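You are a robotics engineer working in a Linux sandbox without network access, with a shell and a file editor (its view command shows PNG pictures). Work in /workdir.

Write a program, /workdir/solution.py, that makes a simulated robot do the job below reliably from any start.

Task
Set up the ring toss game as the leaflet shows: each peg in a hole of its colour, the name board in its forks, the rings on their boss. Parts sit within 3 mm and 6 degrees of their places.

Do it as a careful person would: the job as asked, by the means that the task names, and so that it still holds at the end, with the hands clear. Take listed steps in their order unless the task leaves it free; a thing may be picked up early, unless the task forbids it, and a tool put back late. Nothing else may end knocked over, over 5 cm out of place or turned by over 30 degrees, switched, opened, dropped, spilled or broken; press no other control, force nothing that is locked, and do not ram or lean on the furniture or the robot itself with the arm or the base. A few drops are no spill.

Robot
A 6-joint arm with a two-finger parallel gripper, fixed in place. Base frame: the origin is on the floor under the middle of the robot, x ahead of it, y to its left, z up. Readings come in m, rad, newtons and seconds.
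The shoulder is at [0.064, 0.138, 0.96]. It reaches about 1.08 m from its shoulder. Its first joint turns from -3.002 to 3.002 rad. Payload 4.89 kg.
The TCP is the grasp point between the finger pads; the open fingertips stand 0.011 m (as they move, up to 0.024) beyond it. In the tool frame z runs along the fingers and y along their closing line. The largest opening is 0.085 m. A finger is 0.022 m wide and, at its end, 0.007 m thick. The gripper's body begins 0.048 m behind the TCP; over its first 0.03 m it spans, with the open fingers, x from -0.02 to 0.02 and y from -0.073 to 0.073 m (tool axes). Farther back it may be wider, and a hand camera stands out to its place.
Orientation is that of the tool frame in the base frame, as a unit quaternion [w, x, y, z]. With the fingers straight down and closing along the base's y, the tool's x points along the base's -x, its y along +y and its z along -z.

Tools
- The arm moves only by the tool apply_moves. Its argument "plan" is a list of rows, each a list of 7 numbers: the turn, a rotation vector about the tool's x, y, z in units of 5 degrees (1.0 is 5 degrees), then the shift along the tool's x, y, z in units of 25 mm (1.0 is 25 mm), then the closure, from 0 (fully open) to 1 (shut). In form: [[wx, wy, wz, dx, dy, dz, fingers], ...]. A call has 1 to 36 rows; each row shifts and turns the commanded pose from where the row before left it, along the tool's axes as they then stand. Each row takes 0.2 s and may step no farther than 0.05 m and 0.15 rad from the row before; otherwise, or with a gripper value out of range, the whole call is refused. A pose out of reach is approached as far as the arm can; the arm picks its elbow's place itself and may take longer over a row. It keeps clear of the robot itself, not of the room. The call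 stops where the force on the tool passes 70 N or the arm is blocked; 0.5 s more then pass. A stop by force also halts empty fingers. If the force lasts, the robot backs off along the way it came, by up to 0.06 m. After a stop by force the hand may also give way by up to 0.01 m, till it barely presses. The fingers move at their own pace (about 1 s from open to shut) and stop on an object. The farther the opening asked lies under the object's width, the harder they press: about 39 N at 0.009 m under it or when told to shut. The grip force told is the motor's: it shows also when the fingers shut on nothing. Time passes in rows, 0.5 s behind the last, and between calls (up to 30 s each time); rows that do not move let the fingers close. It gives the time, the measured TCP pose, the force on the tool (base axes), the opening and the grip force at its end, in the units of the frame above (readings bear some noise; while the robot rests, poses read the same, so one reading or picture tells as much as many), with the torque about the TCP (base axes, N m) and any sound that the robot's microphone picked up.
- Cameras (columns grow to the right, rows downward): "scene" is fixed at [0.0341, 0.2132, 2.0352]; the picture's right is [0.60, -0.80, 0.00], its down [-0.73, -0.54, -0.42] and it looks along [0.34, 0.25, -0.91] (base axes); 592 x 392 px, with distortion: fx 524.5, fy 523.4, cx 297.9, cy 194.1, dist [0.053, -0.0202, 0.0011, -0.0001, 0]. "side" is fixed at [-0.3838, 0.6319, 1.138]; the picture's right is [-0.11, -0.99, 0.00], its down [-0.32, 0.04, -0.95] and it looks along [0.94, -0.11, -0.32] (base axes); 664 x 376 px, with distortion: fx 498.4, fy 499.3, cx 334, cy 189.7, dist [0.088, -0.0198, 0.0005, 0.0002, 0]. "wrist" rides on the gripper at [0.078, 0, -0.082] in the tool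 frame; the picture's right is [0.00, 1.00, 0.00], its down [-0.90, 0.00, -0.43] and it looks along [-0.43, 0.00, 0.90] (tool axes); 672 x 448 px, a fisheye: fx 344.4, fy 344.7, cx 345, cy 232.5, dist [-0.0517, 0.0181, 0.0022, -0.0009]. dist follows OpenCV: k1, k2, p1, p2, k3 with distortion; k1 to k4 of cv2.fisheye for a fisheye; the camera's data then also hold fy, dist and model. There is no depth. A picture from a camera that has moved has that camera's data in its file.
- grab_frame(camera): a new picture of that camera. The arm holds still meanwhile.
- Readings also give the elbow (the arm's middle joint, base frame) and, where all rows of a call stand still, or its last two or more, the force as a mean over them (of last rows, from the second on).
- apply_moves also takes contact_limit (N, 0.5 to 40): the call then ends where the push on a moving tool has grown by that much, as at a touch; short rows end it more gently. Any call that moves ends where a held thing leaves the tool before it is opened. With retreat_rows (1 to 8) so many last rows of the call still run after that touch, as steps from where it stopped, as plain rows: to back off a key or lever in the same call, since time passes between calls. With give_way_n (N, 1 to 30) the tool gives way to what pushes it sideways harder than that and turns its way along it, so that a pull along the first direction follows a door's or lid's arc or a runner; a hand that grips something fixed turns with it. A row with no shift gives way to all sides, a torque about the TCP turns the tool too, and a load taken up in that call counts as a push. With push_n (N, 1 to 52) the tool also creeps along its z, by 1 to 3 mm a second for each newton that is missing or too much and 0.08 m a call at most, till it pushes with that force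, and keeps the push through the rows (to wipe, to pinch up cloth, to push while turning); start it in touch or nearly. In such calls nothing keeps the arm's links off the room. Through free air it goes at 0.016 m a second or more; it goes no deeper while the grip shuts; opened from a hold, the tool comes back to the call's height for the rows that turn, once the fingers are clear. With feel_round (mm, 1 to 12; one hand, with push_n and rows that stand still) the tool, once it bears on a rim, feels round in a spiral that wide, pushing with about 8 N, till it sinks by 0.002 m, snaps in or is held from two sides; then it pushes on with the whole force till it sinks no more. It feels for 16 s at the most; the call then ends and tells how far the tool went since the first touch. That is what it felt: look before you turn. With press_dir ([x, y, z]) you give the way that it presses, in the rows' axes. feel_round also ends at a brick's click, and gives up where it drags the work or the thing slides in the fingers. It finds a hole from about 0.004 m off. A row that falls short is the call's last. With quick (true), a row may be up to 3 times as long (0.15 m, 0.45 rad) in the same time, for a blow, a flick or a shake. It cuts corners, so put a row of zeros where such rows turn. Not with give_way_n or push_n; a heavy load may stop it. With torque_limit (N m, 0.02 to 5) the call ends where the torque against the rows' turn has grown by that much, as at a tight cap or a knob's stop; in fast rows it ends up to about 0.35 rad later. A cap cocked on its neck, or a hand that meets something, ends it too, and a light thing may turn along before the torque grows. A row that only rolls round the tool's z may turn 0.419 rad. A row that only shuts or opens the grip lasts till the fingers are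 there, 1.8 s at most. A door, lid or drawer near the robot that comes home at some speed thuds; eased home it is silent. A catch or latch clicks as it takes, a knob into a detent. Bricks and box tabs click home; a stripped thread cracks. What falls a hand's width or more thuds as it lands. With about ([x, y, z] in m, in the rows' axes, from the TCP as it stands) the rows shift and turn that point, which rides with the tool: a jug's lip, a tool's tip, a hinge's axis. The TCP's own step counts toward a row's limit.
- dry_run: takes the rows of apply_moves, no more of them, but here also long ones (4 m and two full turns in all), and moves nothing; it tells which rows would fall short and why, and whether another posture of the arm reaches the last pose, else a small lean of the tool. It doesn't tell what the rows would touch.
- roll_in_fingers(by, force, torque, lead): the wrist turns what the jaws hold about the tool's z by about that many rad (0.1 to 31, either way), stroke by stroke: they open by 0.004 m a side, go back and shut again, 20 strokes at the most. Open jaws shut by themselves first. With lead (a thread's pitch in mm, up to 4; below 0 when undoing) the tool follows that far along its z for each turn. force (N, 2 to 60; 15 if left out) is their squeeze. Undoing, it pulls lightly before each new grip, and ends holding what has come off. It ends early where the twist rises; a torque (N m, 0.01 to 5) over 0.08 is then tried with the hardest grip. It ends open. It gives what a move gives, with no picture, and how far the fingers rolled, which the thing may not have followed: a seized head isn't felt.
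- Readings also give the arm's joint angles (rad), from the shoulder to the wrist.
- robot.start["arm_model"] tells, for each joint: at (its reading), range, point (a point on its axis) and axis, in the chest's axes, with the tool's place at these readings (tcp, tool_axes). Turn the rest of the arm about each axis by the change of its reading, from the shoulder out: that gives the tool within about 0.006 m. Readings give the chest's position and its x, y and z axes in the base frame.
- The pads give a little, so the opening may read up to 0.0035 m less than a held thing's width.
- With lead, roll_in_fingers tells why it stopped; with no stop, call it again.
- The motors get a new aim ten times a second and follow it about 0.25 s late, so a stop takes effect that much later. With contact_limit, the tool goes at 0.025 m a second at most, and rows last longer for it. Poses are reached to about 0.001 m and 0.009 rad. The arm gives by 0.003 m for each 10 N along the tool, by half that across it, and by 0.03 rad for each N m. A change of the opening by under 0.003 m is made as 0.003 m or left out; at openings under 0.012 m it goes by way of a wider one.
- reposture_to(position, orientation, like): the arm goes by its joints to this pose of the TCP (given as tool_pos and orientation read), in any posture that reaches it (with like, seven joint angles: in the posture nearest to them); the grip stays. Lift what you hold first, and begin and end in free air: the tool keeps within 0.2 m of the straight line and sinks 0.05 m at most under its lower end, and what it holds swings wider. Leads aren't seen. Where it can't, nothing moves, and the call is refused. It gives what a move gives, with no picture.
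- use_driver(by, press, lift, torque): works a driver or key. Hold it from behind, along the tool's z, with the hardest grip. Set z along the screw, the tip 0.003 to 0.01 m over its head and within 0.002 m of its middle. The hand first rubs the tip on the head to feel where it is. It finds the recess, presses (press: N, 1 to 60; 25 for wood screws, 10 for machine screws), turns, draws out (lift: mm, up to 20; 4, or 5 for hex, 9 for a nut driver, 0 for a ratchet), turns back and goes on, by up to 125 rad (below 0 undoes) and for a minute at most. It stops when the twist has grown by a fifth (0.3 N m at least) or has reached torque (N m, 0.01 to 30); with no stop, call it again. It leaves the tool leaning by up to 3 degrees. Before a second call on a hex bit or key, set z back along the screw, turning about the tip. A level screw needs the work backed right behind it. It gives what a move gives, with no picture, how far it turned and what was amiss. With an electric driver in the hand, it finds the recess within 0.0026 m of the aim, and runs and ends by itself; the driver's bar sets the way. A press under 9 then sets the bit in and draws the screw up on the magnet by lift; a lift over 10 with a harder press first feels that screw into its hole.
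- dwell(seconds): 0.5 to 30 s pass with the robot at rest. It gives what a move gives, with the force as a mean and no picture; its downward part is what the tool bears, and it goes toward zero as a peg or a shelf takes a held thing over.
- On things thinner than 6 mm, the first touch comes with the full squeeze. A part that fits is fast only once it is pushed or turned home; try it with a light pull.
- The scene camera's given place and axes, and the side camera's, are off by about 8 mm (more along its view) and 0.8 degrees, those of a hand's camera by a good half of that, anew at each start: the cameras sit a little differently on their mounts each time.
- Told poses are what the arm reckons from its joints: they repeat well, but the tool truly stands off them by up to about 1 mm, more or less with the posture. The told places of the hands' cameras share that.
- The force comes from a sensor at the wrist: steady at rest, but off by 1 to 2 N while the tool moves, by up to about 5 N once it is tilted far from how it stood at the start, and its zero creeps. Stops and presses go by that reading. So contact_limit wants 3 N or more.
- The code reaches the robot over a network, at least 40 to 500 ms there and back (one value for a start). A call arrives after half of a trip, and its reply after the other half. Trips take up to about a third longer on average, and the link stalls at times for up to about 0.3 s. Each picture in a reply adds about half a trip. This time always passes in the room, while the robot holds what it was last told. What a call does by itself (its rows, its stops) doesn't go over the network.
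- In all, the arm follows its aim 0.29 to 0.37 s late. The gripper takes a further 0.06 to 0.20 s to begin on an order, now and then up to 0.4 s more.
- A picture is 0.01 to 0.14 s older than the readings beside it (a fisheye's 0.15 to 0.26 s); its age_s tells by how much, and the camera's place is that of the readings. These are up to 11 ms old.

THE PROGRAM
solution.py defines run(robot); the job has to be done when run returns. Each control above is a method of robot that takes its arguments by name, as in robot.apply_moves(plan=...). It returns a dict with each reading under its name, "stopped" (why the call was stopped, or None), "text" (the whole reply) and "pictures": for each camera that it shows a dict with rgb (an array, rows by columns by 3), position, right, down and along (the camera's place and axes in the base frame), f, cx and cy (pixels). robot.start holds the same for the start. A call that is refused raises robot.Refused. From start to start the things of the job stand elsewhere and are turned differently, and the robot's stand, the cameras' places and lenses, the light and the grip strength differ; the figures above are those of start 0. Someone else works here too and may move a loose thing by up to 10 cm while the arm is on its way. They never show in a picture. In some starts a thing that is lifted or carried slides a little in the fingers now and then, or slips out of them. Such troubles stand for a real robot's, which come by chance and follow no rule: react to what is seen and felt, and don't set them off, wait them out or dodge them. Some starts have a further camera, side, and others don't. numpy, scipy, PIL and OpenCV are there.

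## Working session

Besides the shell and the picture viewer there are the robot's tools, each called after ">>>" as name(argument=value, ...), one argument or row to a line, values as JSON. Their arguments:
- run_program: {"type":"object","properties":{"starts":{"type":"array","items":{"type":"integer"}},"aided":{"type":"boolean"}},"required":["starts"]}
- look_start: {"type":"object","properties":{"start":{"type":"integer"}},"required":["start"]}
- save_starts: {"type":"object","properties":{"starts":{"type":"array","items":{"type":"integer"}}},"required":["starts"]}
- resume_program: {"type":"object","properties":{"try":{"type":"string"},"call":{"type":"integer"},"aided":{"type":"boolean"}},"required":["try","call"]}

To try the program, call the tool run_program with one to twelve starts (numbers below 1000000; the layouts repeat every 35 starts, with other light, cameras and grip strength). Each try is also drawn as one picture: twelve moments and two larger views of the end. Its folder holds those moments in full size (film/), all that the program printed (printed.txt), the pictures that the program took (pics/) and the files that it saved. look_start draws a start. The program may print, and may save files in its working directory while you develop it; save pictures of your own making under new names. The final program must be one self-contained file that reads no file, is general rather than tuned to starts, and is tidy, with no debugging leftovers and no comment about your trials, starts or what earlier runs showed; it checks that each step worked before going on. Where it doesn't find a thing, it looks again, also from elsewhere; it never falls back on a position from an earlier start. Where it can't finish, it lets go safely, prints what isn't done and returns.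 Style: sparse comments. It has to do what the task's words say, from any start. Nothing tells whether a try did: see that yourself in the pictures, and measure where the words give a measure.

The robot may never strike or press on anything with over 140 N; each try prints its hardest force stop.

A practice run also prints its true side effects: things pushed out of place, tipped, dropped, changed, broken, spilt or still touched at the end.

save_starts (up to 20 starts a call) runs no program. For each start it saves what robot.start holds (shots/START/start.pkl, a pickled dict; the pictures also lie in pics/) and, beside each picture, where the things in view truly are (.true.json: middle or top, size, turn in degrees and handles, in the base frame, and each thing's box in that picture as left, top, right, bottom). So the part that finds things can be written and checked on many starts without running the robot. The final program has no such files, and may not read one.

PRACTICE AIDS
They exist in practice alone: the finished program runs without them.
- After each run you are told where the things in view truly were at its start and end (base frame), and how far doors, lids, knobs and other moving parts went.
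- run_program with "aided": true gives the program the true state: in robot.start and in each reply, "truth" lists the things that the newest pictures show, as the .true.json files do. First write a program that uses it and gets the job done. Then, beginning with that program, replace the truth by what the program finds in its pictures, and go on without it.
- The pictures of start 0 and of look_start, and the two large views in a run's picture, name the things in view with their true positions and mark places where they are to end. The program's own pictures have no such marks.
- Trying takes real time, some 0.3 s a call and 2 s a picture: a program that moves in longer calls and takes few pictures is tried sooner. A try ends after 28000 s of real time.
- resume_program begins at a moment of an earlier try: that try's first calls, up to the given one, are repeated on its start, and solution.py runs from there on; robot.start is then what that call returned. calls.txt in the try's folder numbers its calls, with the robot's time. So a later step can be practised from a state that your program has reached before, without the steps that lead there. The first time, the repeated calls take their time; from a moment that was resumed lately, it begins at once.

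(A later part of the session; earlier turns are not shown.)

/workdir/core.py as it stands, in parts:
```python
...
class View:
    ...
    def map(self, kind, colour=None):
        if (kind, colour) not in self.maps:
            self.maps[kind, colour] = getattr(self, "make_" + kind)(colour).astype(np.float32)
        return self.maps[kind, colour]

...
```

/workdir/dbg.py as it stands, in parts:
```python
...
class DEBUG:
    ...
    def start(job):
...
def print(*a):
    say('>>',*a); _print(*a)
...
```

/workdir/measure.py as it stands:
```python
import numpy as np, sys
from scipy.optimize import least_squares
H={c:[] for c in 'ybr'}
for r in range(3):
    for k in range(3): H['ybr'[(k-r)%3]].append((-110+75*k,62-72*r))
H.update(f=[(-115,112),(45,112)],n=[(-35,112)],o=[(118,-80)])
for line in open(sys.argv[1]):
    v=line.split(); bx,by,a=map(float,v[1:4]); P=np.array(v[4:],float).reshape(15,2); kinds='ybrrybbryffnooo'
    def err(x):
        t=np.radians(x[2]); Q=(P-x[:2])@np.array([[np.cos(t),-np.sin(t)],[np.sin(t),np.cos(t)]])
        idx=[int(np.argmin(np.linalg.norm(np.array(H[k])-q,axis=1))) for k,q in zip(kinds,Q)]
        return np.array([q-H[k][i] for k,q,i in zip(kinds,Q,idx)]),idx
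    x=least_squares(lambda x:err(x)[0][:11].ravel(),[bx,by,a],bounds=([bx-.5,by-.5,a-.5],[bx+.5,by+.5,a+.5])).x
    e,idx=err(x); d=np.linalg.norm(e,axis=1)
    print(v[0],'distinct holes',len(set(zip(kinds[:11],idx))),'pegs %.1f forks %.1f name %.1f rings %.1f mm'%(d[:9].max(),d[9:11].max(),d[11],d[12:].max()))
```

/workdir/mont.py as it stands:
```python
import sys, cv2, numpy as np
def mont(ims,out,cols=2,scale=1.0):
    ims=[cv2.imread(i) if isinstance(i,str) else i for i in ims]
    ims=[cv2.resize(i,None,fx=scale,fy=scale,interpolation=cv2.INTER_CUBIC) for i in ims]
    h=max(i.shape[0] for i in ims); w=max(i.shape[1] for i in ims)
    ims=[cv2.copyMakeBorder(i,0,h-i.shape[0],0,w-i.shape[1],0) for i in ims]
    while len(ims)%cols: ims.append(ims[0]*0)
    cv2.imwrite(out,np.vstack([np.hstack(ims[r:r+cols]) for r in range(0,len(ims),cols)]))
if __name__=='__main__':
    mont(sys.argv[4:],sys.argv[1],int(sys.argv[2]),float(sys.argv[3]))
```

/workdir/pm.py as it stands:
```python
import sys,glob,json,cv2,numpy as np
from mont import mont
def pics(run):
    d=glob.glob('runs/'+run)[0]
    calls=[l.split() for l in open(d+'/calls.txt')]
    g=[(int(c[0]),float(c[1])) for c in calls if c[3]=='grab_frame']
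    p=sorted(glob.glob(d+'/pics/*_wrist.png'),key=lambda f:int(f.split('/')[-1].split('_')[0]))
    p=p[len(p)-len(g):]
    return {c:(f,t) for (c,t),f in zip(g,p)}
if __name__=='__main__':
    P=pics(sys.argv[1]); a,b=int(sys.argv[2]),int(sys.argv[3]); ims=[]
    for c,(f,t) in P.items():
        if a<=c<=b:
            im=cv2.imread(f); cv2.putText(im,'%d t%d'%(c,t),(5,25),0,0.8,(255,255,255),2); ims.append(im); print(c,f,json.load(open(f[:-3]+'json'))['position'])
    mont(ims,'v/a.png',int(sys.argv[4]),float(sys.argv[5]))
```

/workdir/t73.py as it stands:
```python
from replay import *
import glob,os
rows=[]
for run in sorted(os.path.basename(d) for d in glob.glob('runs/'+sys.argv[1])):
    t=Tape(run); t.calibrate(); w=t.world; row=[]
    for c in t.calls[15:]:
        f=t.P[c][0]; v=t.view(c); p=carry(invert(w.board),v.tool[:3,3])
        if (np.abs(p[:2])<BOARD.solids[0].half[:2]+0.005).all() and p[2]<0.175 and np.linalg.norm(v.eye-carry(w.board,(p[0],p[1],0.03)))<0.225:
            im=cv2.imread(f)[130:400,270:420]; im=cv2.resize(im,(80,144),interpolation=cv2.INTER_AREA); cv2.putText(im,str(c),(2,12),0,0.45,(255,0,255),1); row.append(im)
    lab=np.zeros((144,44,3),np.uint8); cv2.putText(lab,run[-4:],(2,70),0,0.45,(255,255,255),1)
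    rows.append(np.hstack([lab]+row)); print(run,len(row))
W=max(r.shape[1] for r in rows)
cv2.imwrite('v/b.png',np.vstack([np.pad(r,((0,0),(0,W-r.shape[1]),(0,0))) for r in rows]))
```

```bash
cd /workdir && export OMP_NUM_THREADS=1 && cat > end53.txt <<'EOF'
1165 339 539 -49 308 558 358 502 412 550 259 615 304 455 205 568 362 606 254 512 313 663 452 579 348 699 400 639 357 398 356 398 356 398
1135 256 540 -44 221 661 277 505 170 609 328 556 224 557 120 558 274 609 174 505 228 453 252 701 367 589 310 645 285 400 285 401 285 400
1138 367 566 -44 340 479 384 635 285 530 439 583 335 583 231 582 389 531 280 634 330 686 476 615 360 726 419 670 398 426 397 426 397 426
1139 392 600 -48 358 515 258 627 465 611 308 571 361 619 412 563 415 667 312 674 365 723 506 640 400 760 453 700 413 458 412 459 411 459
1140 328 534 -48 295 449 347 498 243 505 400 546 297 553 194 560 350 601 247 608 299 656 333 694 441 576 387 635 348 393 348 393 349 393
1141 329 620 -44 300 534 193 637 243 689 247 585 296 637 350 585 346 689 400 636 293 741 439 669 324 780 380 725 358 481 358 481 359 480
1142 429 636 -46 398 550 449 600 346 604 346 708 397 654 450 704 294 658 502 649 398 758 431 796 542 680 486 738 453 495 453 495 452 495
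1143 310 590 -48 279 609 330 554 383 601 226 561 275 506 175 616 332 657 229 665 283 713 316 750 423 631 369 691 330 450 329 450 329 450
1144 362 567 -47 328 483 382 532 435 579 280 642 331 587 227 593 384 635 277 538 333 690 475 610 367 728 422 669 383 426 383 426 382 425
1146 325 535 -42 300 448 189 547 245 498 237 601 293 551 340 605 349 501 396 555 284 655 433 589 314 695 373 642 361 398 360 398 361 398
1147 431 565 -44 398 582 448 634 345 634 349 530 395 686 295 582 452 530 502 582 403 478 425 725 541 614 482 671 460 426 459 426 460 426
1148 328 622 -41 304 534 352 589 398 643 239 687 295 637 191 633 343 692 248 583 286 741 315 783 435 677 376 730 364 484 363 482 366 483
EOF
python measure.py end53.txt; timeout 550 python t73.py '053_*'
```

```text
1165 distinct holes 11 pegs 0.8 forks 0.8 name 0.2 rings 0.8 mm
1135 distinct holes 11 pegs 0.9 forks 0.7 name 1.0 rings 0.8 mm
1138 distinct holes 11 pegs 0.7 forks 1.1 name 1.0 rings 0.7 mm
1139 distinct holes 11 pegs 1.0 forks 0.6 name 0.4 rings 1.7 mm
1140 distinct holes 11 pegs 1.0 forks 0.2 name 0.1 rings 0.8 mm
1141 distinct holes 11 pegs 1.0 forks 0.3 name 1.4 rings 1.4 mm
1142 distinct holes 11 pegs 0.9 forks 0.7 name 0.2 rings 0.9 mm
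1143 distinct holes 11 pegs 1.1 forks 0.3 name 0.8 rings 1.6 mm
1144 distinct holes 11 pegs 1.0 forks 0.3 name 1.2 rings 1.6 mm
1146 distinct holes 11 pegs 0.8 forks 0.5 name 0.7 rings 1.2 mm
1147 distinct holes 11 pegs 0.6 forks 0.6 name 1.6 rings 1.4 mm
1148 distinct holes 11 pegs 0.9 forks 0.7 name 0.8 rings 2.8 mm
053_start1135 19
053_start1138 19
053_start1139 20
053_start1140 19
053_start1141 20
053_start1142 19
053_start1143 20
053_start1144 18
053_start1146 42
053_start1147 28
053_start1148 20
053_start1165 19
```

View /workdir/v/b.png

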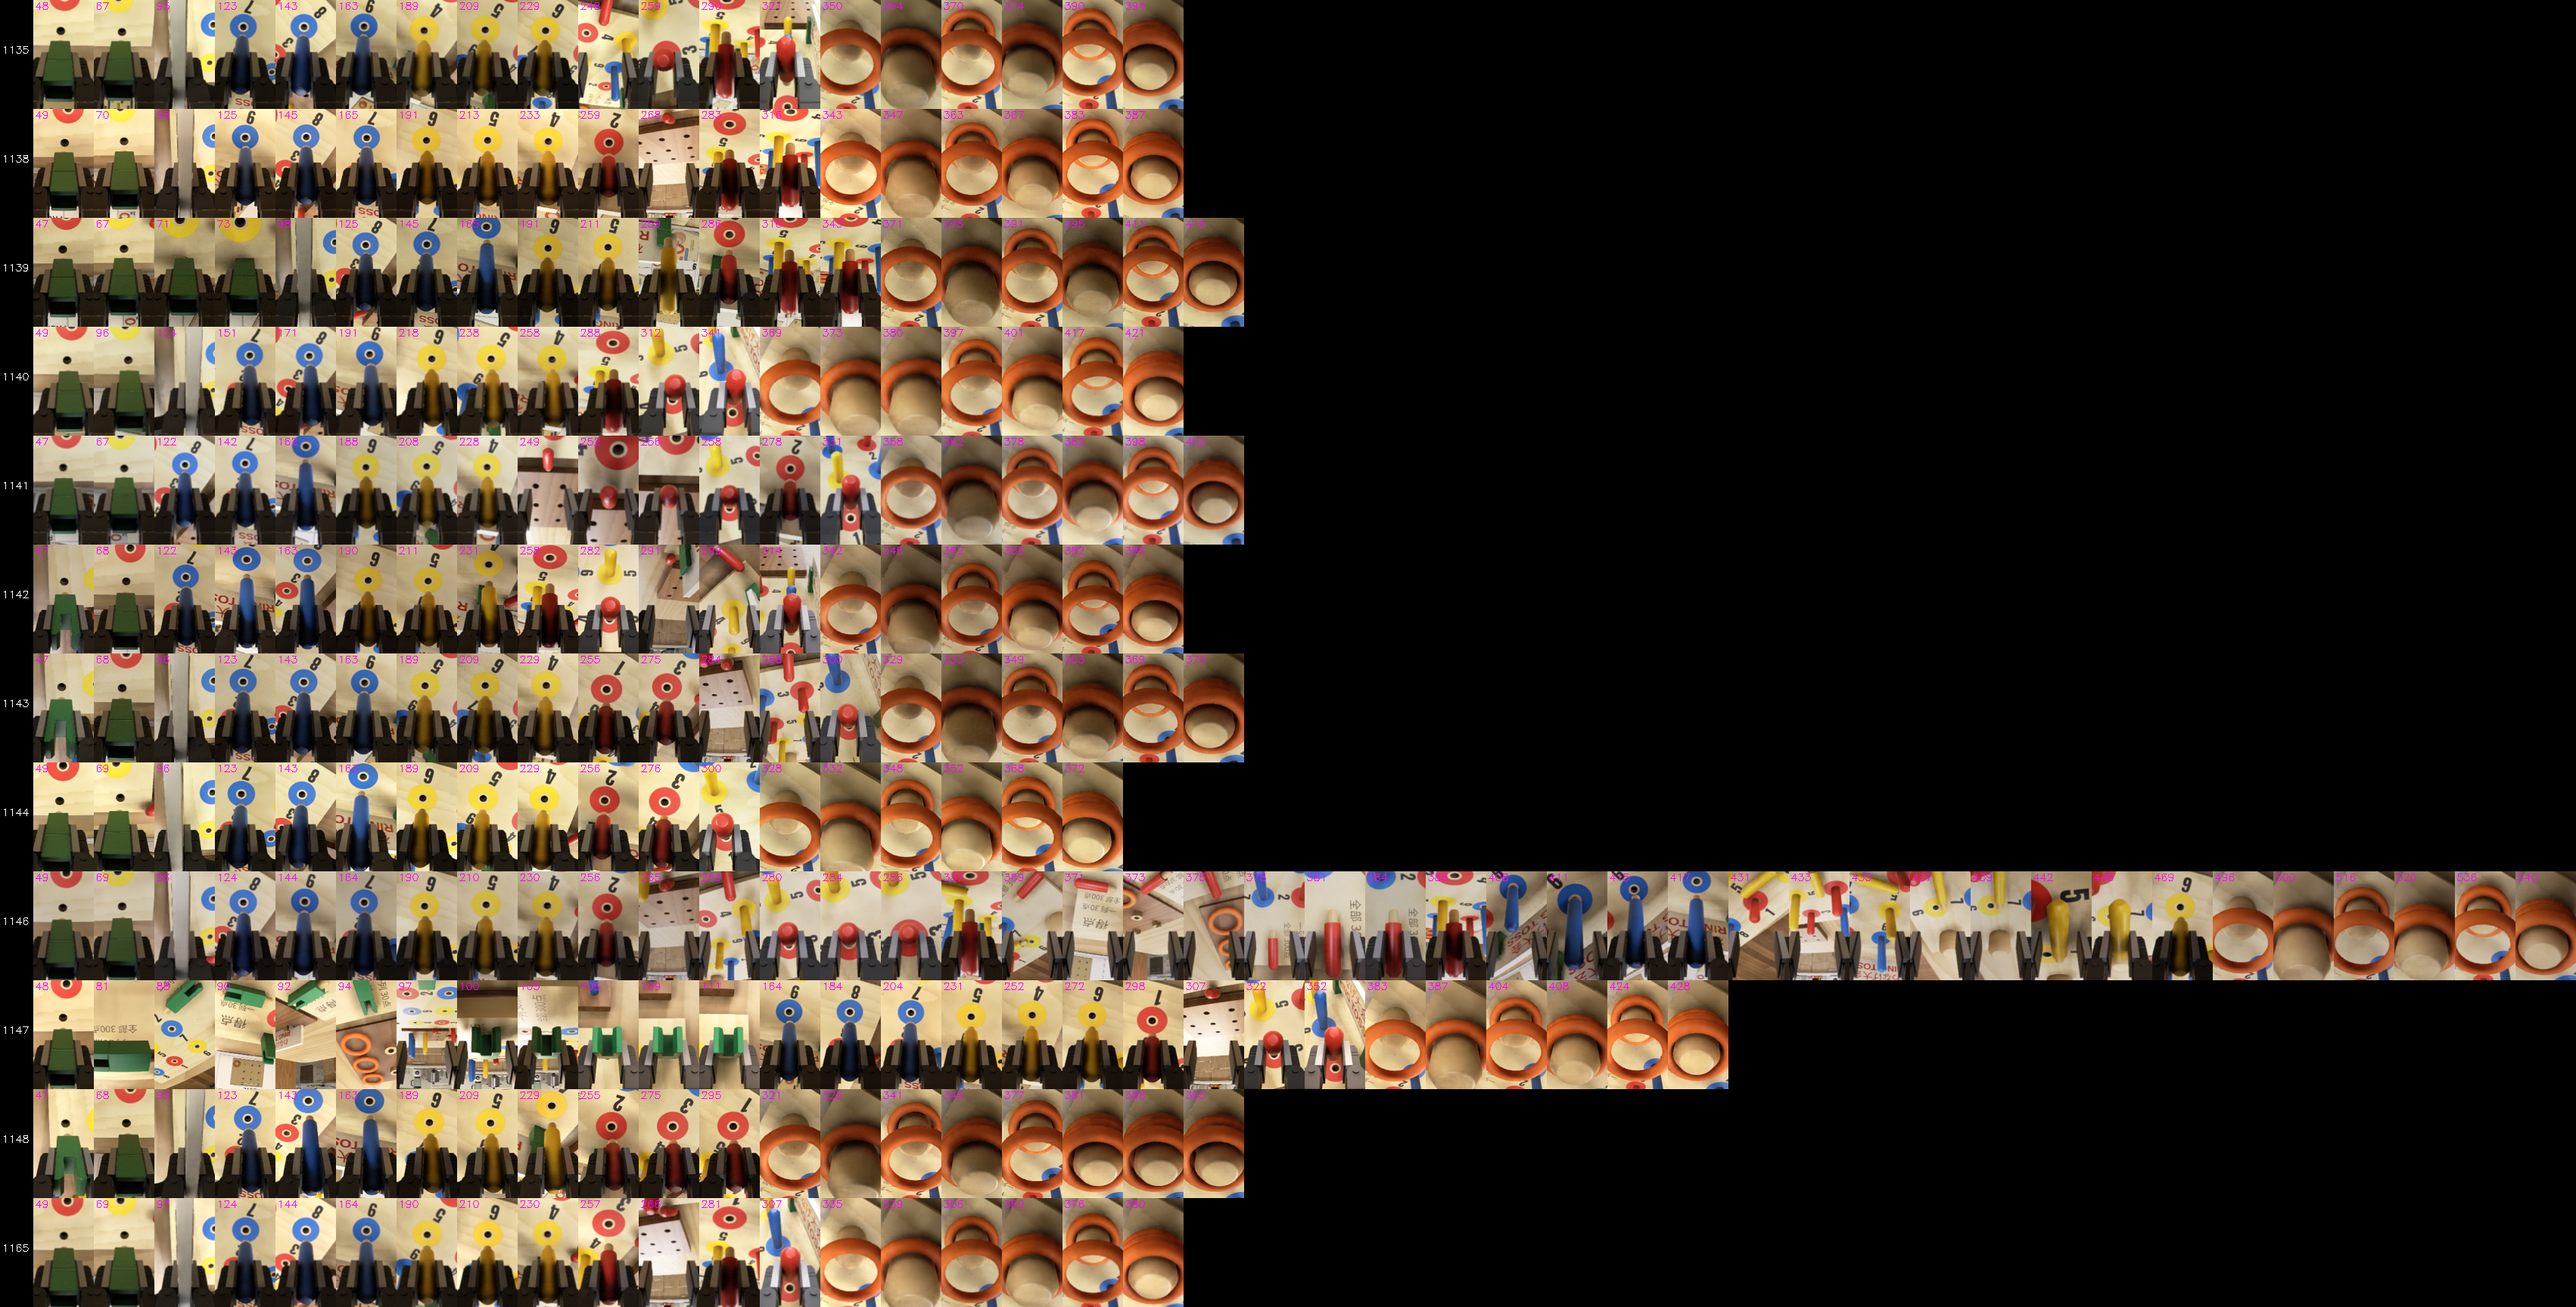

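```bash
cd /workdir && export OMP_NUM_THREADS=1 && python pm.py 053_start1146 256 470 7 0.42 | wc -l
```

```text
74
```

View /workdir/v/a.png

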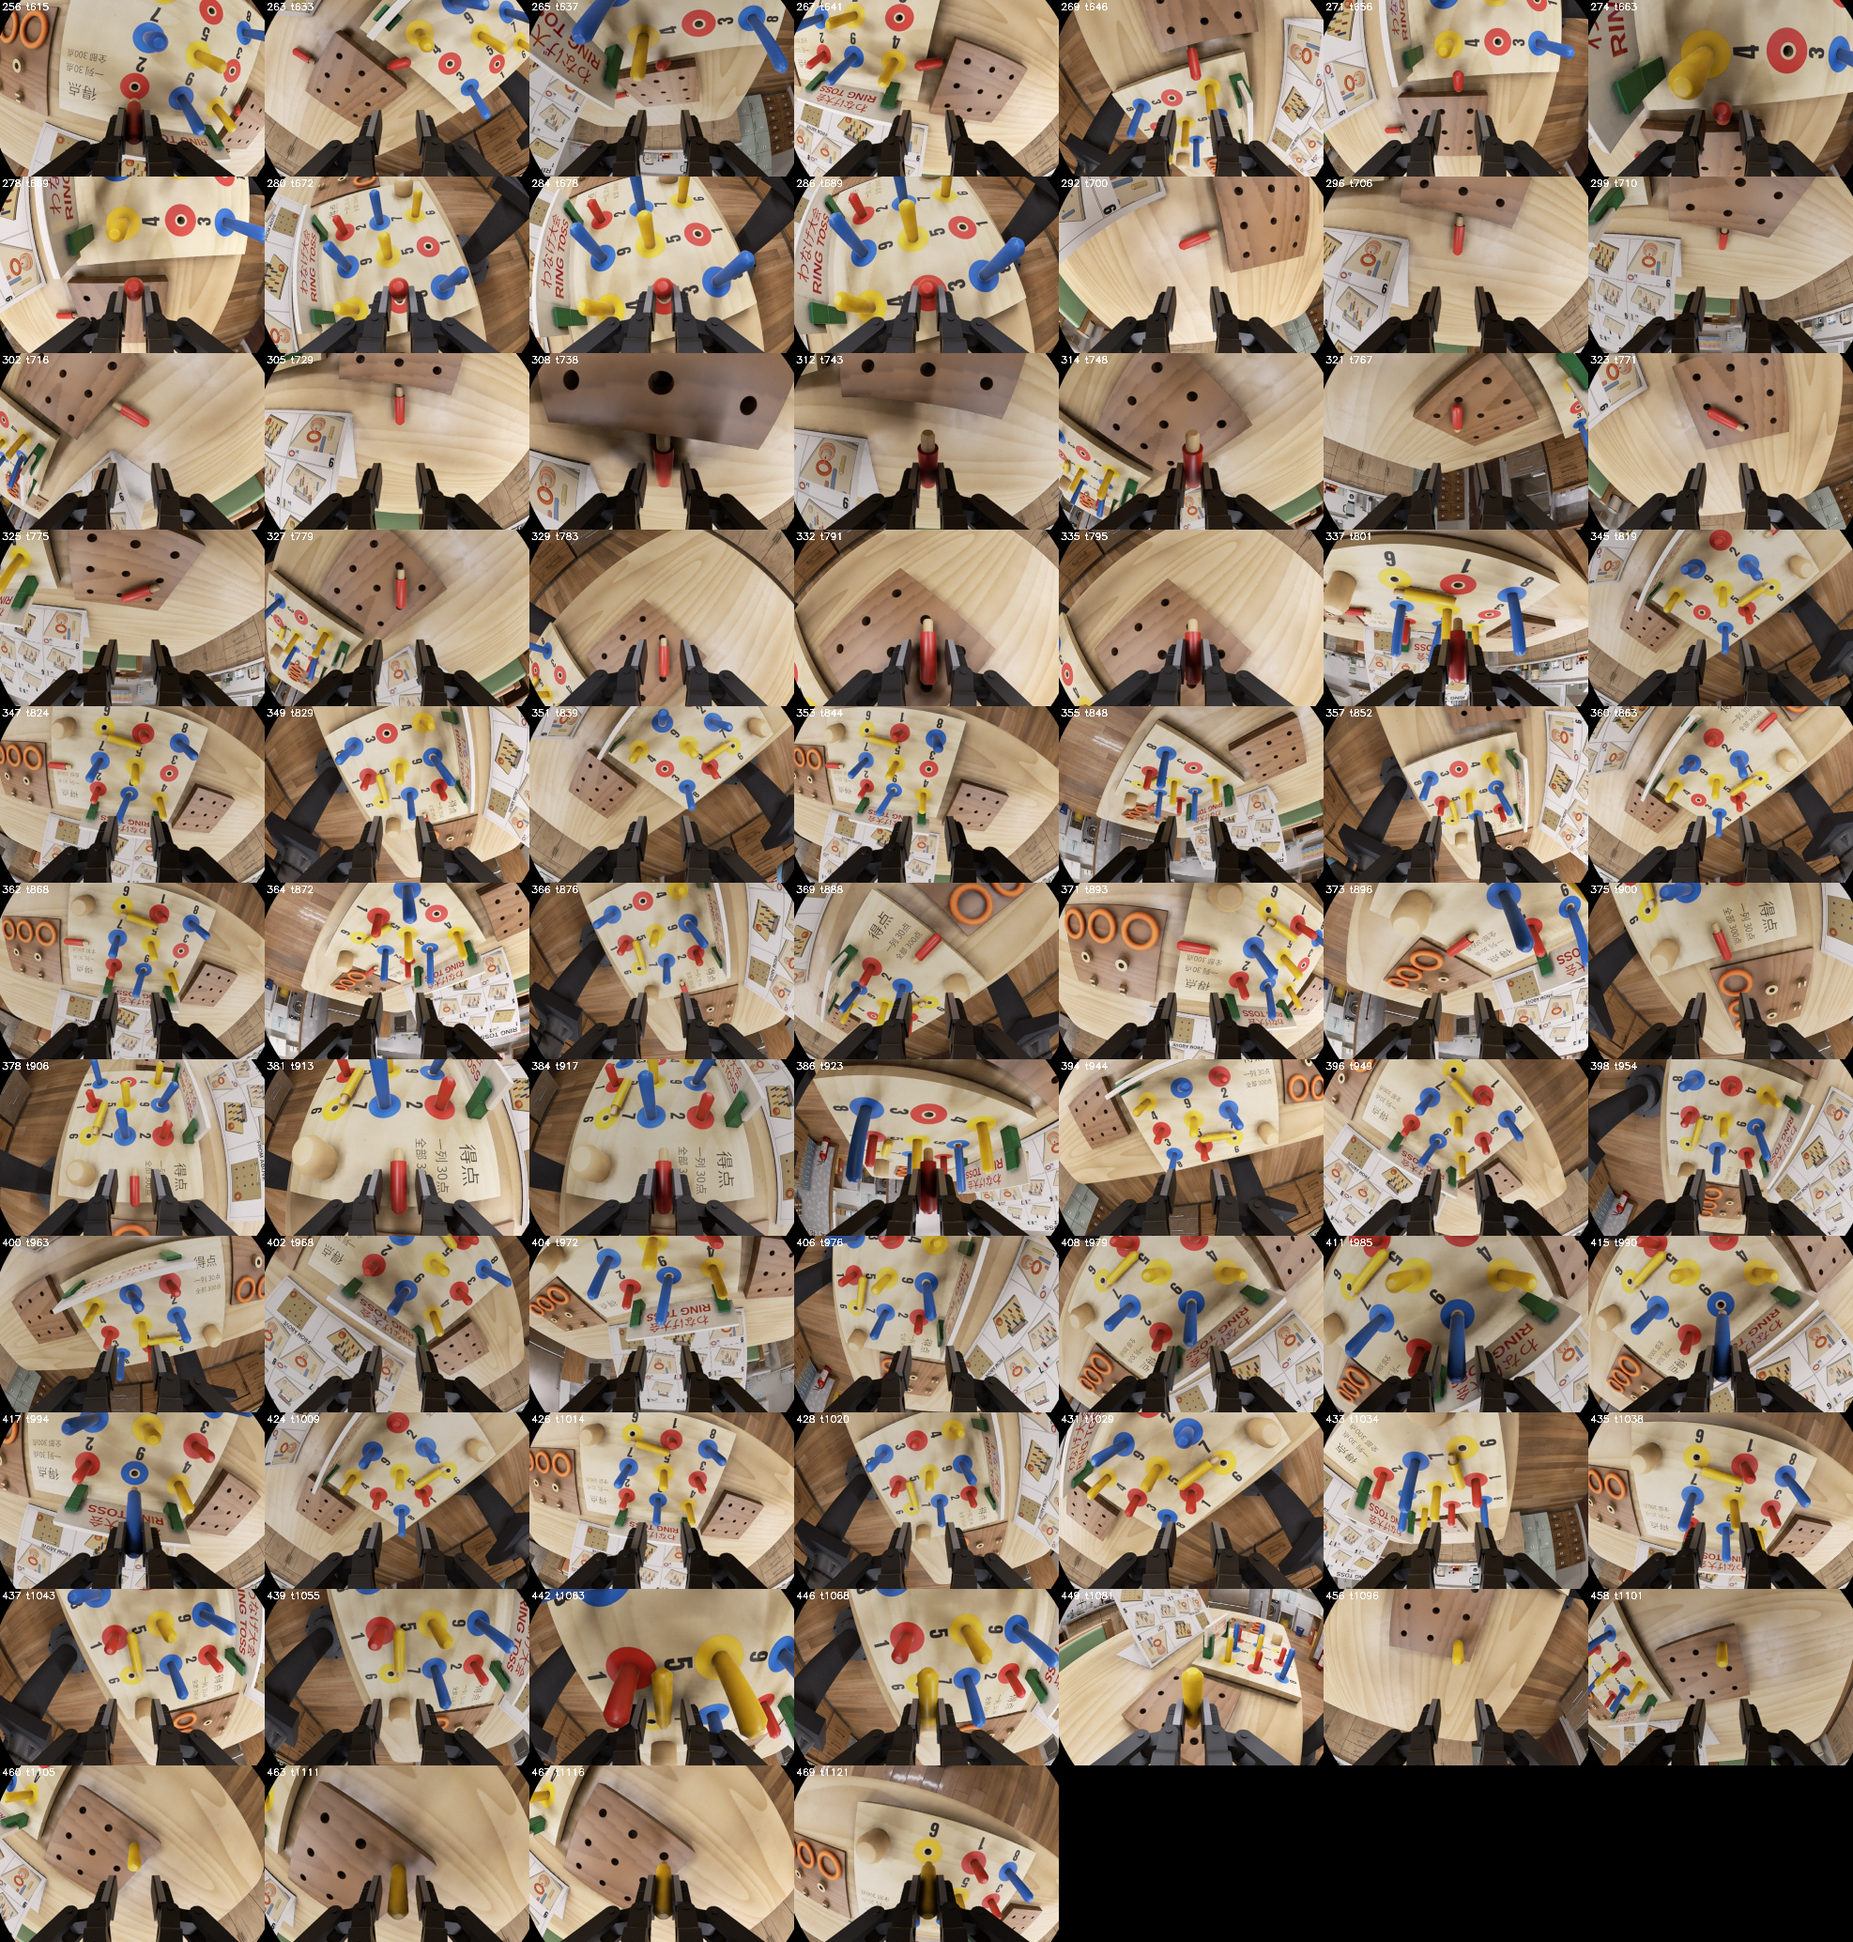

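```bash
cd /workdir && sed -n 276,292p runs/053_start1146/calls.txt | tr '\n' ';'; cat > solution.py <<'EOF'
import numpy as np
from scipy.spatial.transform import Rotation
def run(robot):
    print(robot.start["text"].replace("\n"," | ")[:700])
    def pegs():
        r=robot.grab_frame(camera="wrist")
        print([(t["name"][:3],np.round(np.array(t["centre"])*1000,1).tolist(),t.get("tilt")) for t in r.get("truth",[]) if "red" in t["name"] or "toss board" in t["name"]])
    def show(n,r): print(n,r["tool_pos"],r["orientation"],r.get("mean force",r["wrist_force"]),r["wrist_torque"],r["gripper_width"],(r["stopped"] or "")[:20])
    show("still",robot.apply_moves(plan=[[0]*6+[1]]*3)); pegs()
    show("open",robot.apply_moves(plan=[[0]*6+[0.62]])); pegs()
    show("still",robot.apply_moves(plan=[[0]*6+[0.62]]*3))
EOF
```

```text
276 667.4 s apply_moves;277 668.9 s apply_moves;278 669.1 s grab_frame;279 672.4 s apply_moves;280 672.6 s grab_frame;281 674.2 s apply_moves;282 677.4 s apply_moves;283 678.6 s apply_moves;284 678.7 s grab_frame;285 689.6 s apply_moves;286 689.8 s grab_frame;287 691.4 s apply_moves;288 693.6 s apply_moves;289 695.4 s apply_moves;290 698.8 s apply_moves;291 700.1 s apply_moves;292 700.3 s grab_frame;
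```

>>> resume_program(
  try="053_start1146",
  call=285,
  aided=true,
)

```text
start 1146: the program ran to its end; ended at 694 s after 5 calls; force stops 0; side effects: none; picture: runs/054_start1146/film.png
truly, at the start (base frame, m): ring toss board middle [0.327, 0.536, 0.754], turned -42.0 degrees; yellow peg middle [0.219, 0.75, 0.768], turned -45.0 degrees; blue peg middle [0.254, 0.785, 0.775], turned -45.0 degrees; red peg middle [0.259, 0.878, 0.728], turned -35.0 degrees; red peg middle [0.236, 0.688, 0.745], turned 158.0 degrees; yellow peg middle [0.184, 0.785, 0.768], turned -45.0 degrees; blue peg middle [0.219, 0.82, 0.775], turned -45.0 degrees; blue peg middle [0.184, 0.856, 0.775], turned -45.0 degrees; red peg middle [0.128, 0.715, 0.752], turned 3.0 degrees; yellow peg middle [0.148, 0.82, 0.768], turned -45.0 degrees; green fork post middle [0.58, 0.41, 0.766], turned -45.0 degrees; green fork post middle [0.65, 0.34, 0.766], turned -45.0 degrees; name board middle [0.668, 0.428, 0.758], turned -45.0 degrees; orange ring middle [0.505, 0.382, 0.734], turned -45.0 degrees; orange ring middle [0.564, 0.323, 0.734], turned -45.0 degrees; orange ring middle [0.622, 0.265, 0.734], turned -45.0 degrees
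truly, at the end (base frame, m): ring toss board middle [0.327, 0.536, 0.754], turned -42.0 degrees; yellow peg middle [0.301, 0.448, 0.77], turned -74.0 degrees; blue peg middle [0.19, 0.548, 0.777], turned -57.0 degrees; red peg middle [0.259, 0.878, 0.728], turned -35.0 degrees; red peg middle [0.238, 0.602, 0.762], turned 135.0 degrees; yellow peg middle [0.294, 0.552, 0.77], turned -74.0 degrees; blue peg middle [0.342, 0.605, 0.777], turned -72.0 degrees; blue peg middle [0.35, 0.501, 0.777], turned -64.0 degrees; red peg middle [0.398, 0.556, 0.762], turned -12.0 degrees; yellow peg middle [0.286, 0.656, 0.77], turned -62.0 degrees; green fork post middle [0.435, 0.588, 0.767], turned -42.0 degrees; green fork post middle [0.315, 0.696, 0.767], turned -42.0 degrees; name board middle [0.375, 0.642, 0.798], turned -42.0 degrees; orange ring middle [0.505, 0.382, 0.734], turned -45.0 degrees; orange ring middle [0.563, 0.323, 0.734], turned -45.0 degrees; orange ring middle [0.622, 0.265, 0.734], turned -45.0 degrees
time_s: 689.6 | tool_pos: [0.2263, 0.6201, 0.7833] | orientation: [0.189, 0.807, -0.445, 0.339] | wrist_force: [0.1, -1.3, -2.1] | mean force: [-1.03, -1.61, 4.62] | wrist_torque: [-0.04, -0.18, 0.16] | gripper_width: 0.0156 | finger_force: 46.6 | joint angles: [1.299, 0.934, 0.0, 1.182, 1.51, 2.128, -0.656] | elbow: [0.1451, 0.3311, 1.2128] | joints allow a turn about the tool's z of: [3.665, -2.269] | the tool went since the first touch: [-0.0023, 0.0033, -0.013] | chest position: [-0.0001, 0.0, 0.96] | chest axes: [[1.0, 0.0, 0.0], [0.0, 1.0, 0.0], [0.0, 0.0, 1.0]] | stopped in row 3: it sank and bears again, or is held from two sides; the commanded pose is now the measured one
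still [0.2264, 0.6202, 0.7834] [0.19, 0.807, -0.445, 0.339] [-0.41, -1.53, -2.9] [-0.13, -0.18, 0.12] 0.0156 
[('rin', [327.0, 536.0, 754.0], 0), ('red', [259.0, 878.0, 728.0], 90), ('red', [237.0, 603.0, 764.0], 5), ('red', [398.0, 556.0, 762.0], 0)]
open [0.2264, 0.6202, 0.7834] [0.19, 0.807, -0.445, 0.339] [-0.59, -1.43, -2.75] [-0.09, -0.2, 0.16] 0.0319 
[('rin', [327.0, 536.0, 754.0], 0), ('red', [259.0, 878.0, 728.0], 90), ('red', [238.0, 602.0, 762.0], 0), ('red', [398.0, 556.0, 762.0], 0)]
still [0.2264, 0.6202, 0.7834] [0.19, 0.807, -0.445, 0.339] [-0.62, -1.38, -2.72] [-0.12, -0.22, 0.16] 0.0319
```

```bash
cd /workdir && cat > solution.py <<'EOF'
import numpy as np
def run(robot):
    print(robot.start["text"].replace("\n"," | ")[:260])
    r=robot.grab_frame(camera="wrist")
    print([(t["name"][:3],np.round(np.array(t["centre"])*1000,1).tolist(),t.get("tilt")) for t in r.get("truth",[]) if "peg" in t["name"]])
EOF
```

```text
(no output)
```

>>> resume_program(
  try="053_start1146",
  call=287,
  aided=true,
)

```text
start 1146: the program ran to its end; ended at 692 s after 1 calls; force stops 0; side effects: none; picture: runs/055_start1146/film.png
truly, at the start (base frame, m): ring toss board middle [0.327, 0.536, 0.754], turned -42.0 degrees; yellow peg middle [0.219, 0.75, 0.768], turned -45.0 degrees; blue peg middle [0.254, 0.785, 0.775], turned -45.0 degrees; red peg middle [0.259, 0.878, 0.728], turned -35.0 degrees; red peg middle [0.236, 0.688, 0.745], turned 158.0 degrees; yellow peg middle [0.184, 0.785, 0.768], turned -45.0 degrees; blue peg middle [0.219, 0.82, 0.775], turned -45.0 degrees; blue peg middle [0.184, 0.856, 0.775], turned -45.0 degrees; red peg middle [0.128, 0.715, 0.752], turned 3.0 degrees; yellow peg middle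 [0.148, 0.82, 0.768], turned -45.0 degrees; green fork post middle [0.58, 0.41, 0.766], turned -45.0 degrees; green fork post middle [0.65, 0.34, 0.766], turned -45.0 degrees; name board middle [0.668, 0.428, 0.758], turned -45.0 degrees; orange ring middle [0.505, 0.382, 0.734], turned -45.0 degrees; orange ring middle [0.564, 0.323, 0.734], turned -45.0 degrees; orange ring middle [0.622, 0.265, 0.734], turned -45.0 degrees
truly, at the end (base frame, m): ring toss board middle [0.325, 0.535, 0.754], turned -42.0 degrees; yellow peg middle [0.284, 0.485, 0.752], turned 40.0 degrees; blue peg middle [0.189, 0.548, 0.777], turned -81.0 degrees; red peg middle [0.259, 0.878, 0.728], turned -35.0 degrees; red peg middle [0.363, 0.507, 0.88], turned -129.0 degrees; yellow peg middle [0.293, 0.551, 0.77], turned -73.0 degrees; blue peg middle [0.351, 0.603, 0.782], turned -95.0 degrees; blue peg middle [0.349, 0.501, 0.777], turned 8.0 degrees; red peg middle [0.396, 0.555, 0.762], turned -62.0 degrees; yellow peg middle [0.284, 0.655, 0.77], turned -60.0 degrees; green fork post middle [0.433, 0.589, 0.767], turned -42.0 degrees; green fork post middle [0.314, 0.695, 0.767], turned -42.0 degrees; name board middle [0.373, 0.642, 0.798], turned -42.0 degrees; orange ring middle [0.505, 0.382, 0.734], turned -45.0 degrees; orange ring middle [0.563, 0.323, 0.734], turned -45.0 degrees; orange ring middle [0.622, 0.265, 0.734], turned -45.0 degrees
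time_s: 691.4 | tool_pos: [0.2263, 0.6201, 0.7834] | orientation: [0.19, 0.807, -0.445, 0.339] | wrist_force: [-0.6, -1.5, -2.6] | mean force: [-0.56, -1.42, -2.75] | wrist_torque: [-0.08, -0.19, 0.15] | gripper_width: 0.0319 | finger_force: 0.1 | joint angles
[('yel', [280.0, 482.0, 752.0], 90), ('blu', [188.0, 546.0, 777.0], 2), ('red', [259.0, 878.0, 728.0], 90), ('red', [254.0, 588.0, 819.0], 50), ('yel', [293.0, 551.0, 770.0], 0), ('blu', [351.0, 603.0, 782.0], 15), ('blu', [353.0, 499.0, 778.0], 7), ('red', [396.0, 555.0, 762.0], 1), ('yel', [284.0, 655.0, 770.0], 1)]
```

```bash
cd /workdir && cat > probe2.py <<'EOF'
import numpy as np
from scipy.spatial.transform import Rotation
CONDS=__CONDS__
def run(robot):
    w,x,y,z=robot.start["orientation"]; R=Rotation.from_quat([x,y,z,w]).as_matrix()
    fwd=R[:,2]*(1,1,0); fwd/=np.linalg.norm(fwd); up=np.array([0,0,1.]); side=np.cross(up,fwd)
    rng=np.random.default_rng(__SEED__)
    def go(d,c,n=3): return robot.apply_moves(plan=[[0,0,0,*(R.T@d/0.025/n).tolist(),c]]*n+[[0]*6+[c]]*2)
    def peg():
        t=[t for t in robot.grab_frame(camera="wrist")["truth"] if "red" in t["name"]]
        t=min(t,key=lambda t:np.linalg.norm(np.array(t["centre"])-(0.238,0.602,0.762)))
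        return np.rint((np.array(t["centre"])-(0.238,0.602,0.762))*1000).astype(int).tolist(),t["tilt"]
    robot.apply_moves(plan=[[0]*6+[1]]*3); robot.apply_moves(plan=[[0]*6+[0.62]]); print(peg())
    go(np.array([0.0023,-0.0033,0]),0.62)
    for k,(f,s,h) in enumerate(CONDS):
        robot.apply_moves(plan=[[0]*6+[1]])
        d=(f*fwd+s*side+h*up+rng.normal(0,0.2,3))/1000
        r=go(d,1); a=peg() if k<3 else None
        o=robot.apply_moves(plan=[[0]*6+[0.62]]); go(-d,0.62); b=peg()
        if k<3 or max(map(abs,b[0]))>1: print(k,(f,s,h),a,np.round(np.subtract(r["mean force"],o["mean force"]),1),b)
        if max(map(abs,b[0]))>4: return
    print("survived",len(CONDS))
EOF
sed 's/__CONDS__/[(-4,0,2),(-4,0,6),(4,0,4)]*20/; s/__SEED__/1/' probe2.py > solution.py
```

```text
(no output)
```

>>> resume_program(
  try="053_start1146",
  call=285,
  aided=true,
)

```text
start 1146: the program ran to its end; ended at 722 s after 27 calls; force stops 0; side effects: toss yellow0 on the floor; toss blue0 is still touched; toss red1 does not stay where it was left; picture: runs/056_start1146/film.png
truly, at the start (base frame, m): ring toss board middle [0.327, 0.536, 0.754], turned -42.0 degrees; yellow peg middle [0.219, 0.75, 0.768], turned -45.0 degrees; blue peg middle [0.254, 0.785, 0.775], turned -45.0 degrees; red peg middle [0.259, 0.878, 0.728], turned -35.0 degrees; red peg middle [0.236, 0.688, 0.745], turned 158.0 degrees; yellow peg middle [0.184, 0.785, 0.768], turned -45.0 degrees; blue peg middle [0.219, 0.82, 0.775], turned -45.0 degrees; blue peg middle [0.184, 0.856, 0.775], turned -45.0 degrees; red peg middle [0.128, 0.715, 0.752], turned 3.0 degrees; yellow peg middle [0.148, 0.82, 0.768], turned -45.0 degrees; green fork post middle [0.58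, 0.41, 0.766], turned -45.0 degrees; green fork post middle [0.65, 0.34, 0.766], turned -45.0 degrees; name board middle [0.668, 0.428, 0.758], turned -45.0 degrees; orange ring middle [0.505, 0.382, 0.734], turned -45.0 degrees; orange ring middle [0.564, 0.323, 0.734], turned -45.0 degrees; orange ring middle [0.622, 0.265, 0.734], turned -45.0 degrees
truly, at the end (base frame, m): ring toss board middle [0.328, 0.533, 0.754], turned -41.0 degrees; yellow peg middle [-0.864, 1.309, 0.008], turned -46.0 degrees; blue peg middle [0.211, 0.57, 0.772], turned -46.0 degrees; red peg middle [0.259, 0.878, 0.728], turned -35.0 degrees; red peg middle [0.241, 0.593, 0.766], turned 157.0 degrees; yellow peg middle [0.296, 0.556, 0.775], turned -43.0 degrees; blue peg middle [0.351, 0.621, 0.781], turned -72.0 degrees; blue peg middle [0.349, 0.508, 0.782], turned 12.0 degrees; red peg middle [0.384, 0.43, 0.752], turned 55.0 degrees; yellow peg middle [0.287, 0.652, 0.77], turned -60.0 degrees; green fork post middle [0.436, 0.586, 0.767], turned -41.0 degrees; green fork post middle [0.316, 0.692, 0.767], turned -42.0 degrees; name board middle [0.376, 0.639, 0.798], turned -41.0 degrees; orange ring middle [0.505, 0.382, 0.734], turned -45.0 degrees; orange ring middle [0.563, 0.323, 0.734], turned -45.0 degrees; orange ring middle [0.622, 0.265, 0.734], turned -45.0 degrees
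([0, -1, 0], 0)
0 (-4, 0, 2) ([0, 1, 1], 3) [ 1.3 -2.1 -0.3] ([1, 0, 0], 0)
1 (-4, 0, 6) ([-1, 2, 5], 4) [ 2.  -1.6 -0.8] ([0, 0, 0], 0)
2 (4, 0, 4) ([0, -2, 4], 3) [-2.1  2.5 -1.1] ([0, 0, 0], 0)
3 (-4, 0, 2) None [ 1.2 -1.6 -0.5] ([3, -9, 4], 11)
```

```bash
cd /workdir && sed 's/__CONDS__/[(0,0,2),(0,0,6),(0,0,-1)]*10+[(-1.5,0,-1),(1.5,0,-1)]*10+[(-4,0,-1),(4,0,-1)]*15/; s/__SEED__/2/' probe2.py > solution.py
```

```text
(no output)
```

>>> resume_program(
  try="053_start1146",
  call=285,
  aided=true,
)

```text
start 1146: the program crashed; ended at 837 s after 112 calls; force stops 2, the hardest at 408 N; side effects: toss yellow0 on the floor; picture: runs/057_start1146/film.png
truly, at the start (base frame, m): ring toss board middle [0.327, 0.536, 0.754], turned -42.0 degrees; yellow peg middle [0.219, 0.75, 0.768], turned -45.0 degrees; blue peg middle [0.254, 0.785, 0.775], turned -45.0 degrees; red peg middle [0.259, 0.878, 0.728], turned -35.0 degrees; red peg middle [0.236, 0.688, 0.745], turned 158.0 degrees; yellow peg middle [0.184, 0.785, 0.768], turned -45.0 degrees; blue peg middle [0.219, 0.82, 0.775], turned -45.0 degrees; blue peg middle [0.184, 0.856, 0.775], turned -45.0 degrees; red peg middle [0.128, 0.715, 0.752], turned 3.0 degrees; yellow peg middle [0.148, 0.82, 0.768], turned -45.0 degrees; green fork post middle [0.58, 0.41, 0.766], turned -45.0 degrees; green fork post middle [0.65, 0.34, 0.766], turned -45.0 degrees; name board middle [0.668, 0.428, 0.758], turned -45.0 degrees; orange ring middle [0.505, 0.382, 0.734], turned -45.0 degrees; orange ring middle [0.564, 0.323, 0.734], turned -45.0 degrees; orange ring middle [0.622, 0.265, 0.734], turned -45.0 degrees
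truly, at the end (base frame, m): ring toss board middle [0.281, 0.573, 0.754], turned -39.0 degrees; yellow peg middle [0.259, 0.054, 0.008], turned -174.0 degrees; blue peg middle [0.279, 0.521, 0.752], turned 44.0 degrees; red peg middle [0.259, 0.878, 0.728], turned -35.0 degrees; red peg middle [0.194, 0.641, 0.762], turned -165.0 degrees; yellow peg middle [0.39, 0.677, 0.728], turned -128.0 degrees; blue peg middle [0.309, 0.588, 0.752], turned -17.0 degrees; blue peg middle [0.334, 0.516, 0.752], turned -166.0 degrees; red peg middle [0.351, 0.589, 0.752], turned 55.0 degrees; yellow peg middle [0.278, 0.599, 0.752], turned 132.0 degrees; green fork post middle [0.346, 0.798, 0.73], turned 141.0 degrees; green fork post middle [0.253, 0.727, 0.774], turned -12.0 degrees; name board middle [0.183, 0.735, 0.794], turned -16.0 degrees; orange ring middle [0.505, 0.382, 0.734], turned -45.0 degrees; orange ring middle [0.563, 0.323, 0.734], turned -45.0 degrees; orange ring middle [0.622, 0.265, 0.734], turned -45.0 degrees
([0, -1, 0], 0)
0 (0, 0, 2) ([0, 0, 2], 0) [ 0. -0. -0.] ([0, 0, 0], 0)
1 (0, 0, 6) ([0, 0, 7], 0) [0. 0. 0.] ([0, 0, 0], 0)
2 (0, 0, -1) ([0, 0, 0], 0) [-0.1 -0.2  2.3] ([0, 0, 0], 0)
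19 (0, 0, 6) None [-0.8  0.1 -0.2] ([-2, 2, 0], 1)
Traceback (most recent call last):
  File "solution.py", line 20, in run
    if k<3 or max(map(abs,b[0]))>1: print(k,(f,s,h),a,np.round(np.subtract(r["mean force"],o["mean force"]),1),b)
                                                                           ~^^^^^^^^^^^^^^
KeyError: 'mean force'
```

```bash
cd /workdir && cp cand_053.py solution.py && tail -16 runs/057_start1146/calls.txt | tr '\n' ';'; python - <<'EOF'
import cv2,glob
from mont import mont
f=sorted(glob.glob('runs/057_start1146/pics/*_wrist.png'),key=lambda f:int(f.split('/')[-1].split('_')[0]))[-4:]
g=sorted(glob.glob('runs/056_start1146/pics/*_wrist.png'),key=lambda f:int(f.split('/')[-1].split('_')[0]))[-2:]
print(f,g)
mont([cv2.imread(x) for x in f+g],'v/a.png',3,0.8)
EOF
```

```text
382 816.7 s grab_frame;383 818.3 s apply_moves;384 820.1 s apply_moves;385 821.5 s apply_moves;386 823.2 s apply_moves;387 823.4 s grab_frame;388 825.1 s apply_moves;389 826.8 s apply_moves;390 828.2 s apply_moves;391 830.1 s apply_moves;392 830.3 s grab_frame;393 831.6 s apply_moves;394 833.1 s apply_moves;395 834.5 s apply_moves;396 836.2 s apply_moves;397 836.4 s grab_frame;['runs/057_start1146/pics/428_wrist.png', 'runs/057_start1146/pics/433_wrist.png', 'runs/057_start1146/pics/438_wrist.png', 'runs/057_start1146/pics/444_wrist.png'] ['runs/056_start1146/pics/351_wrist.png', 'runs/056_start1146/pics/356_wrist.png']
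```

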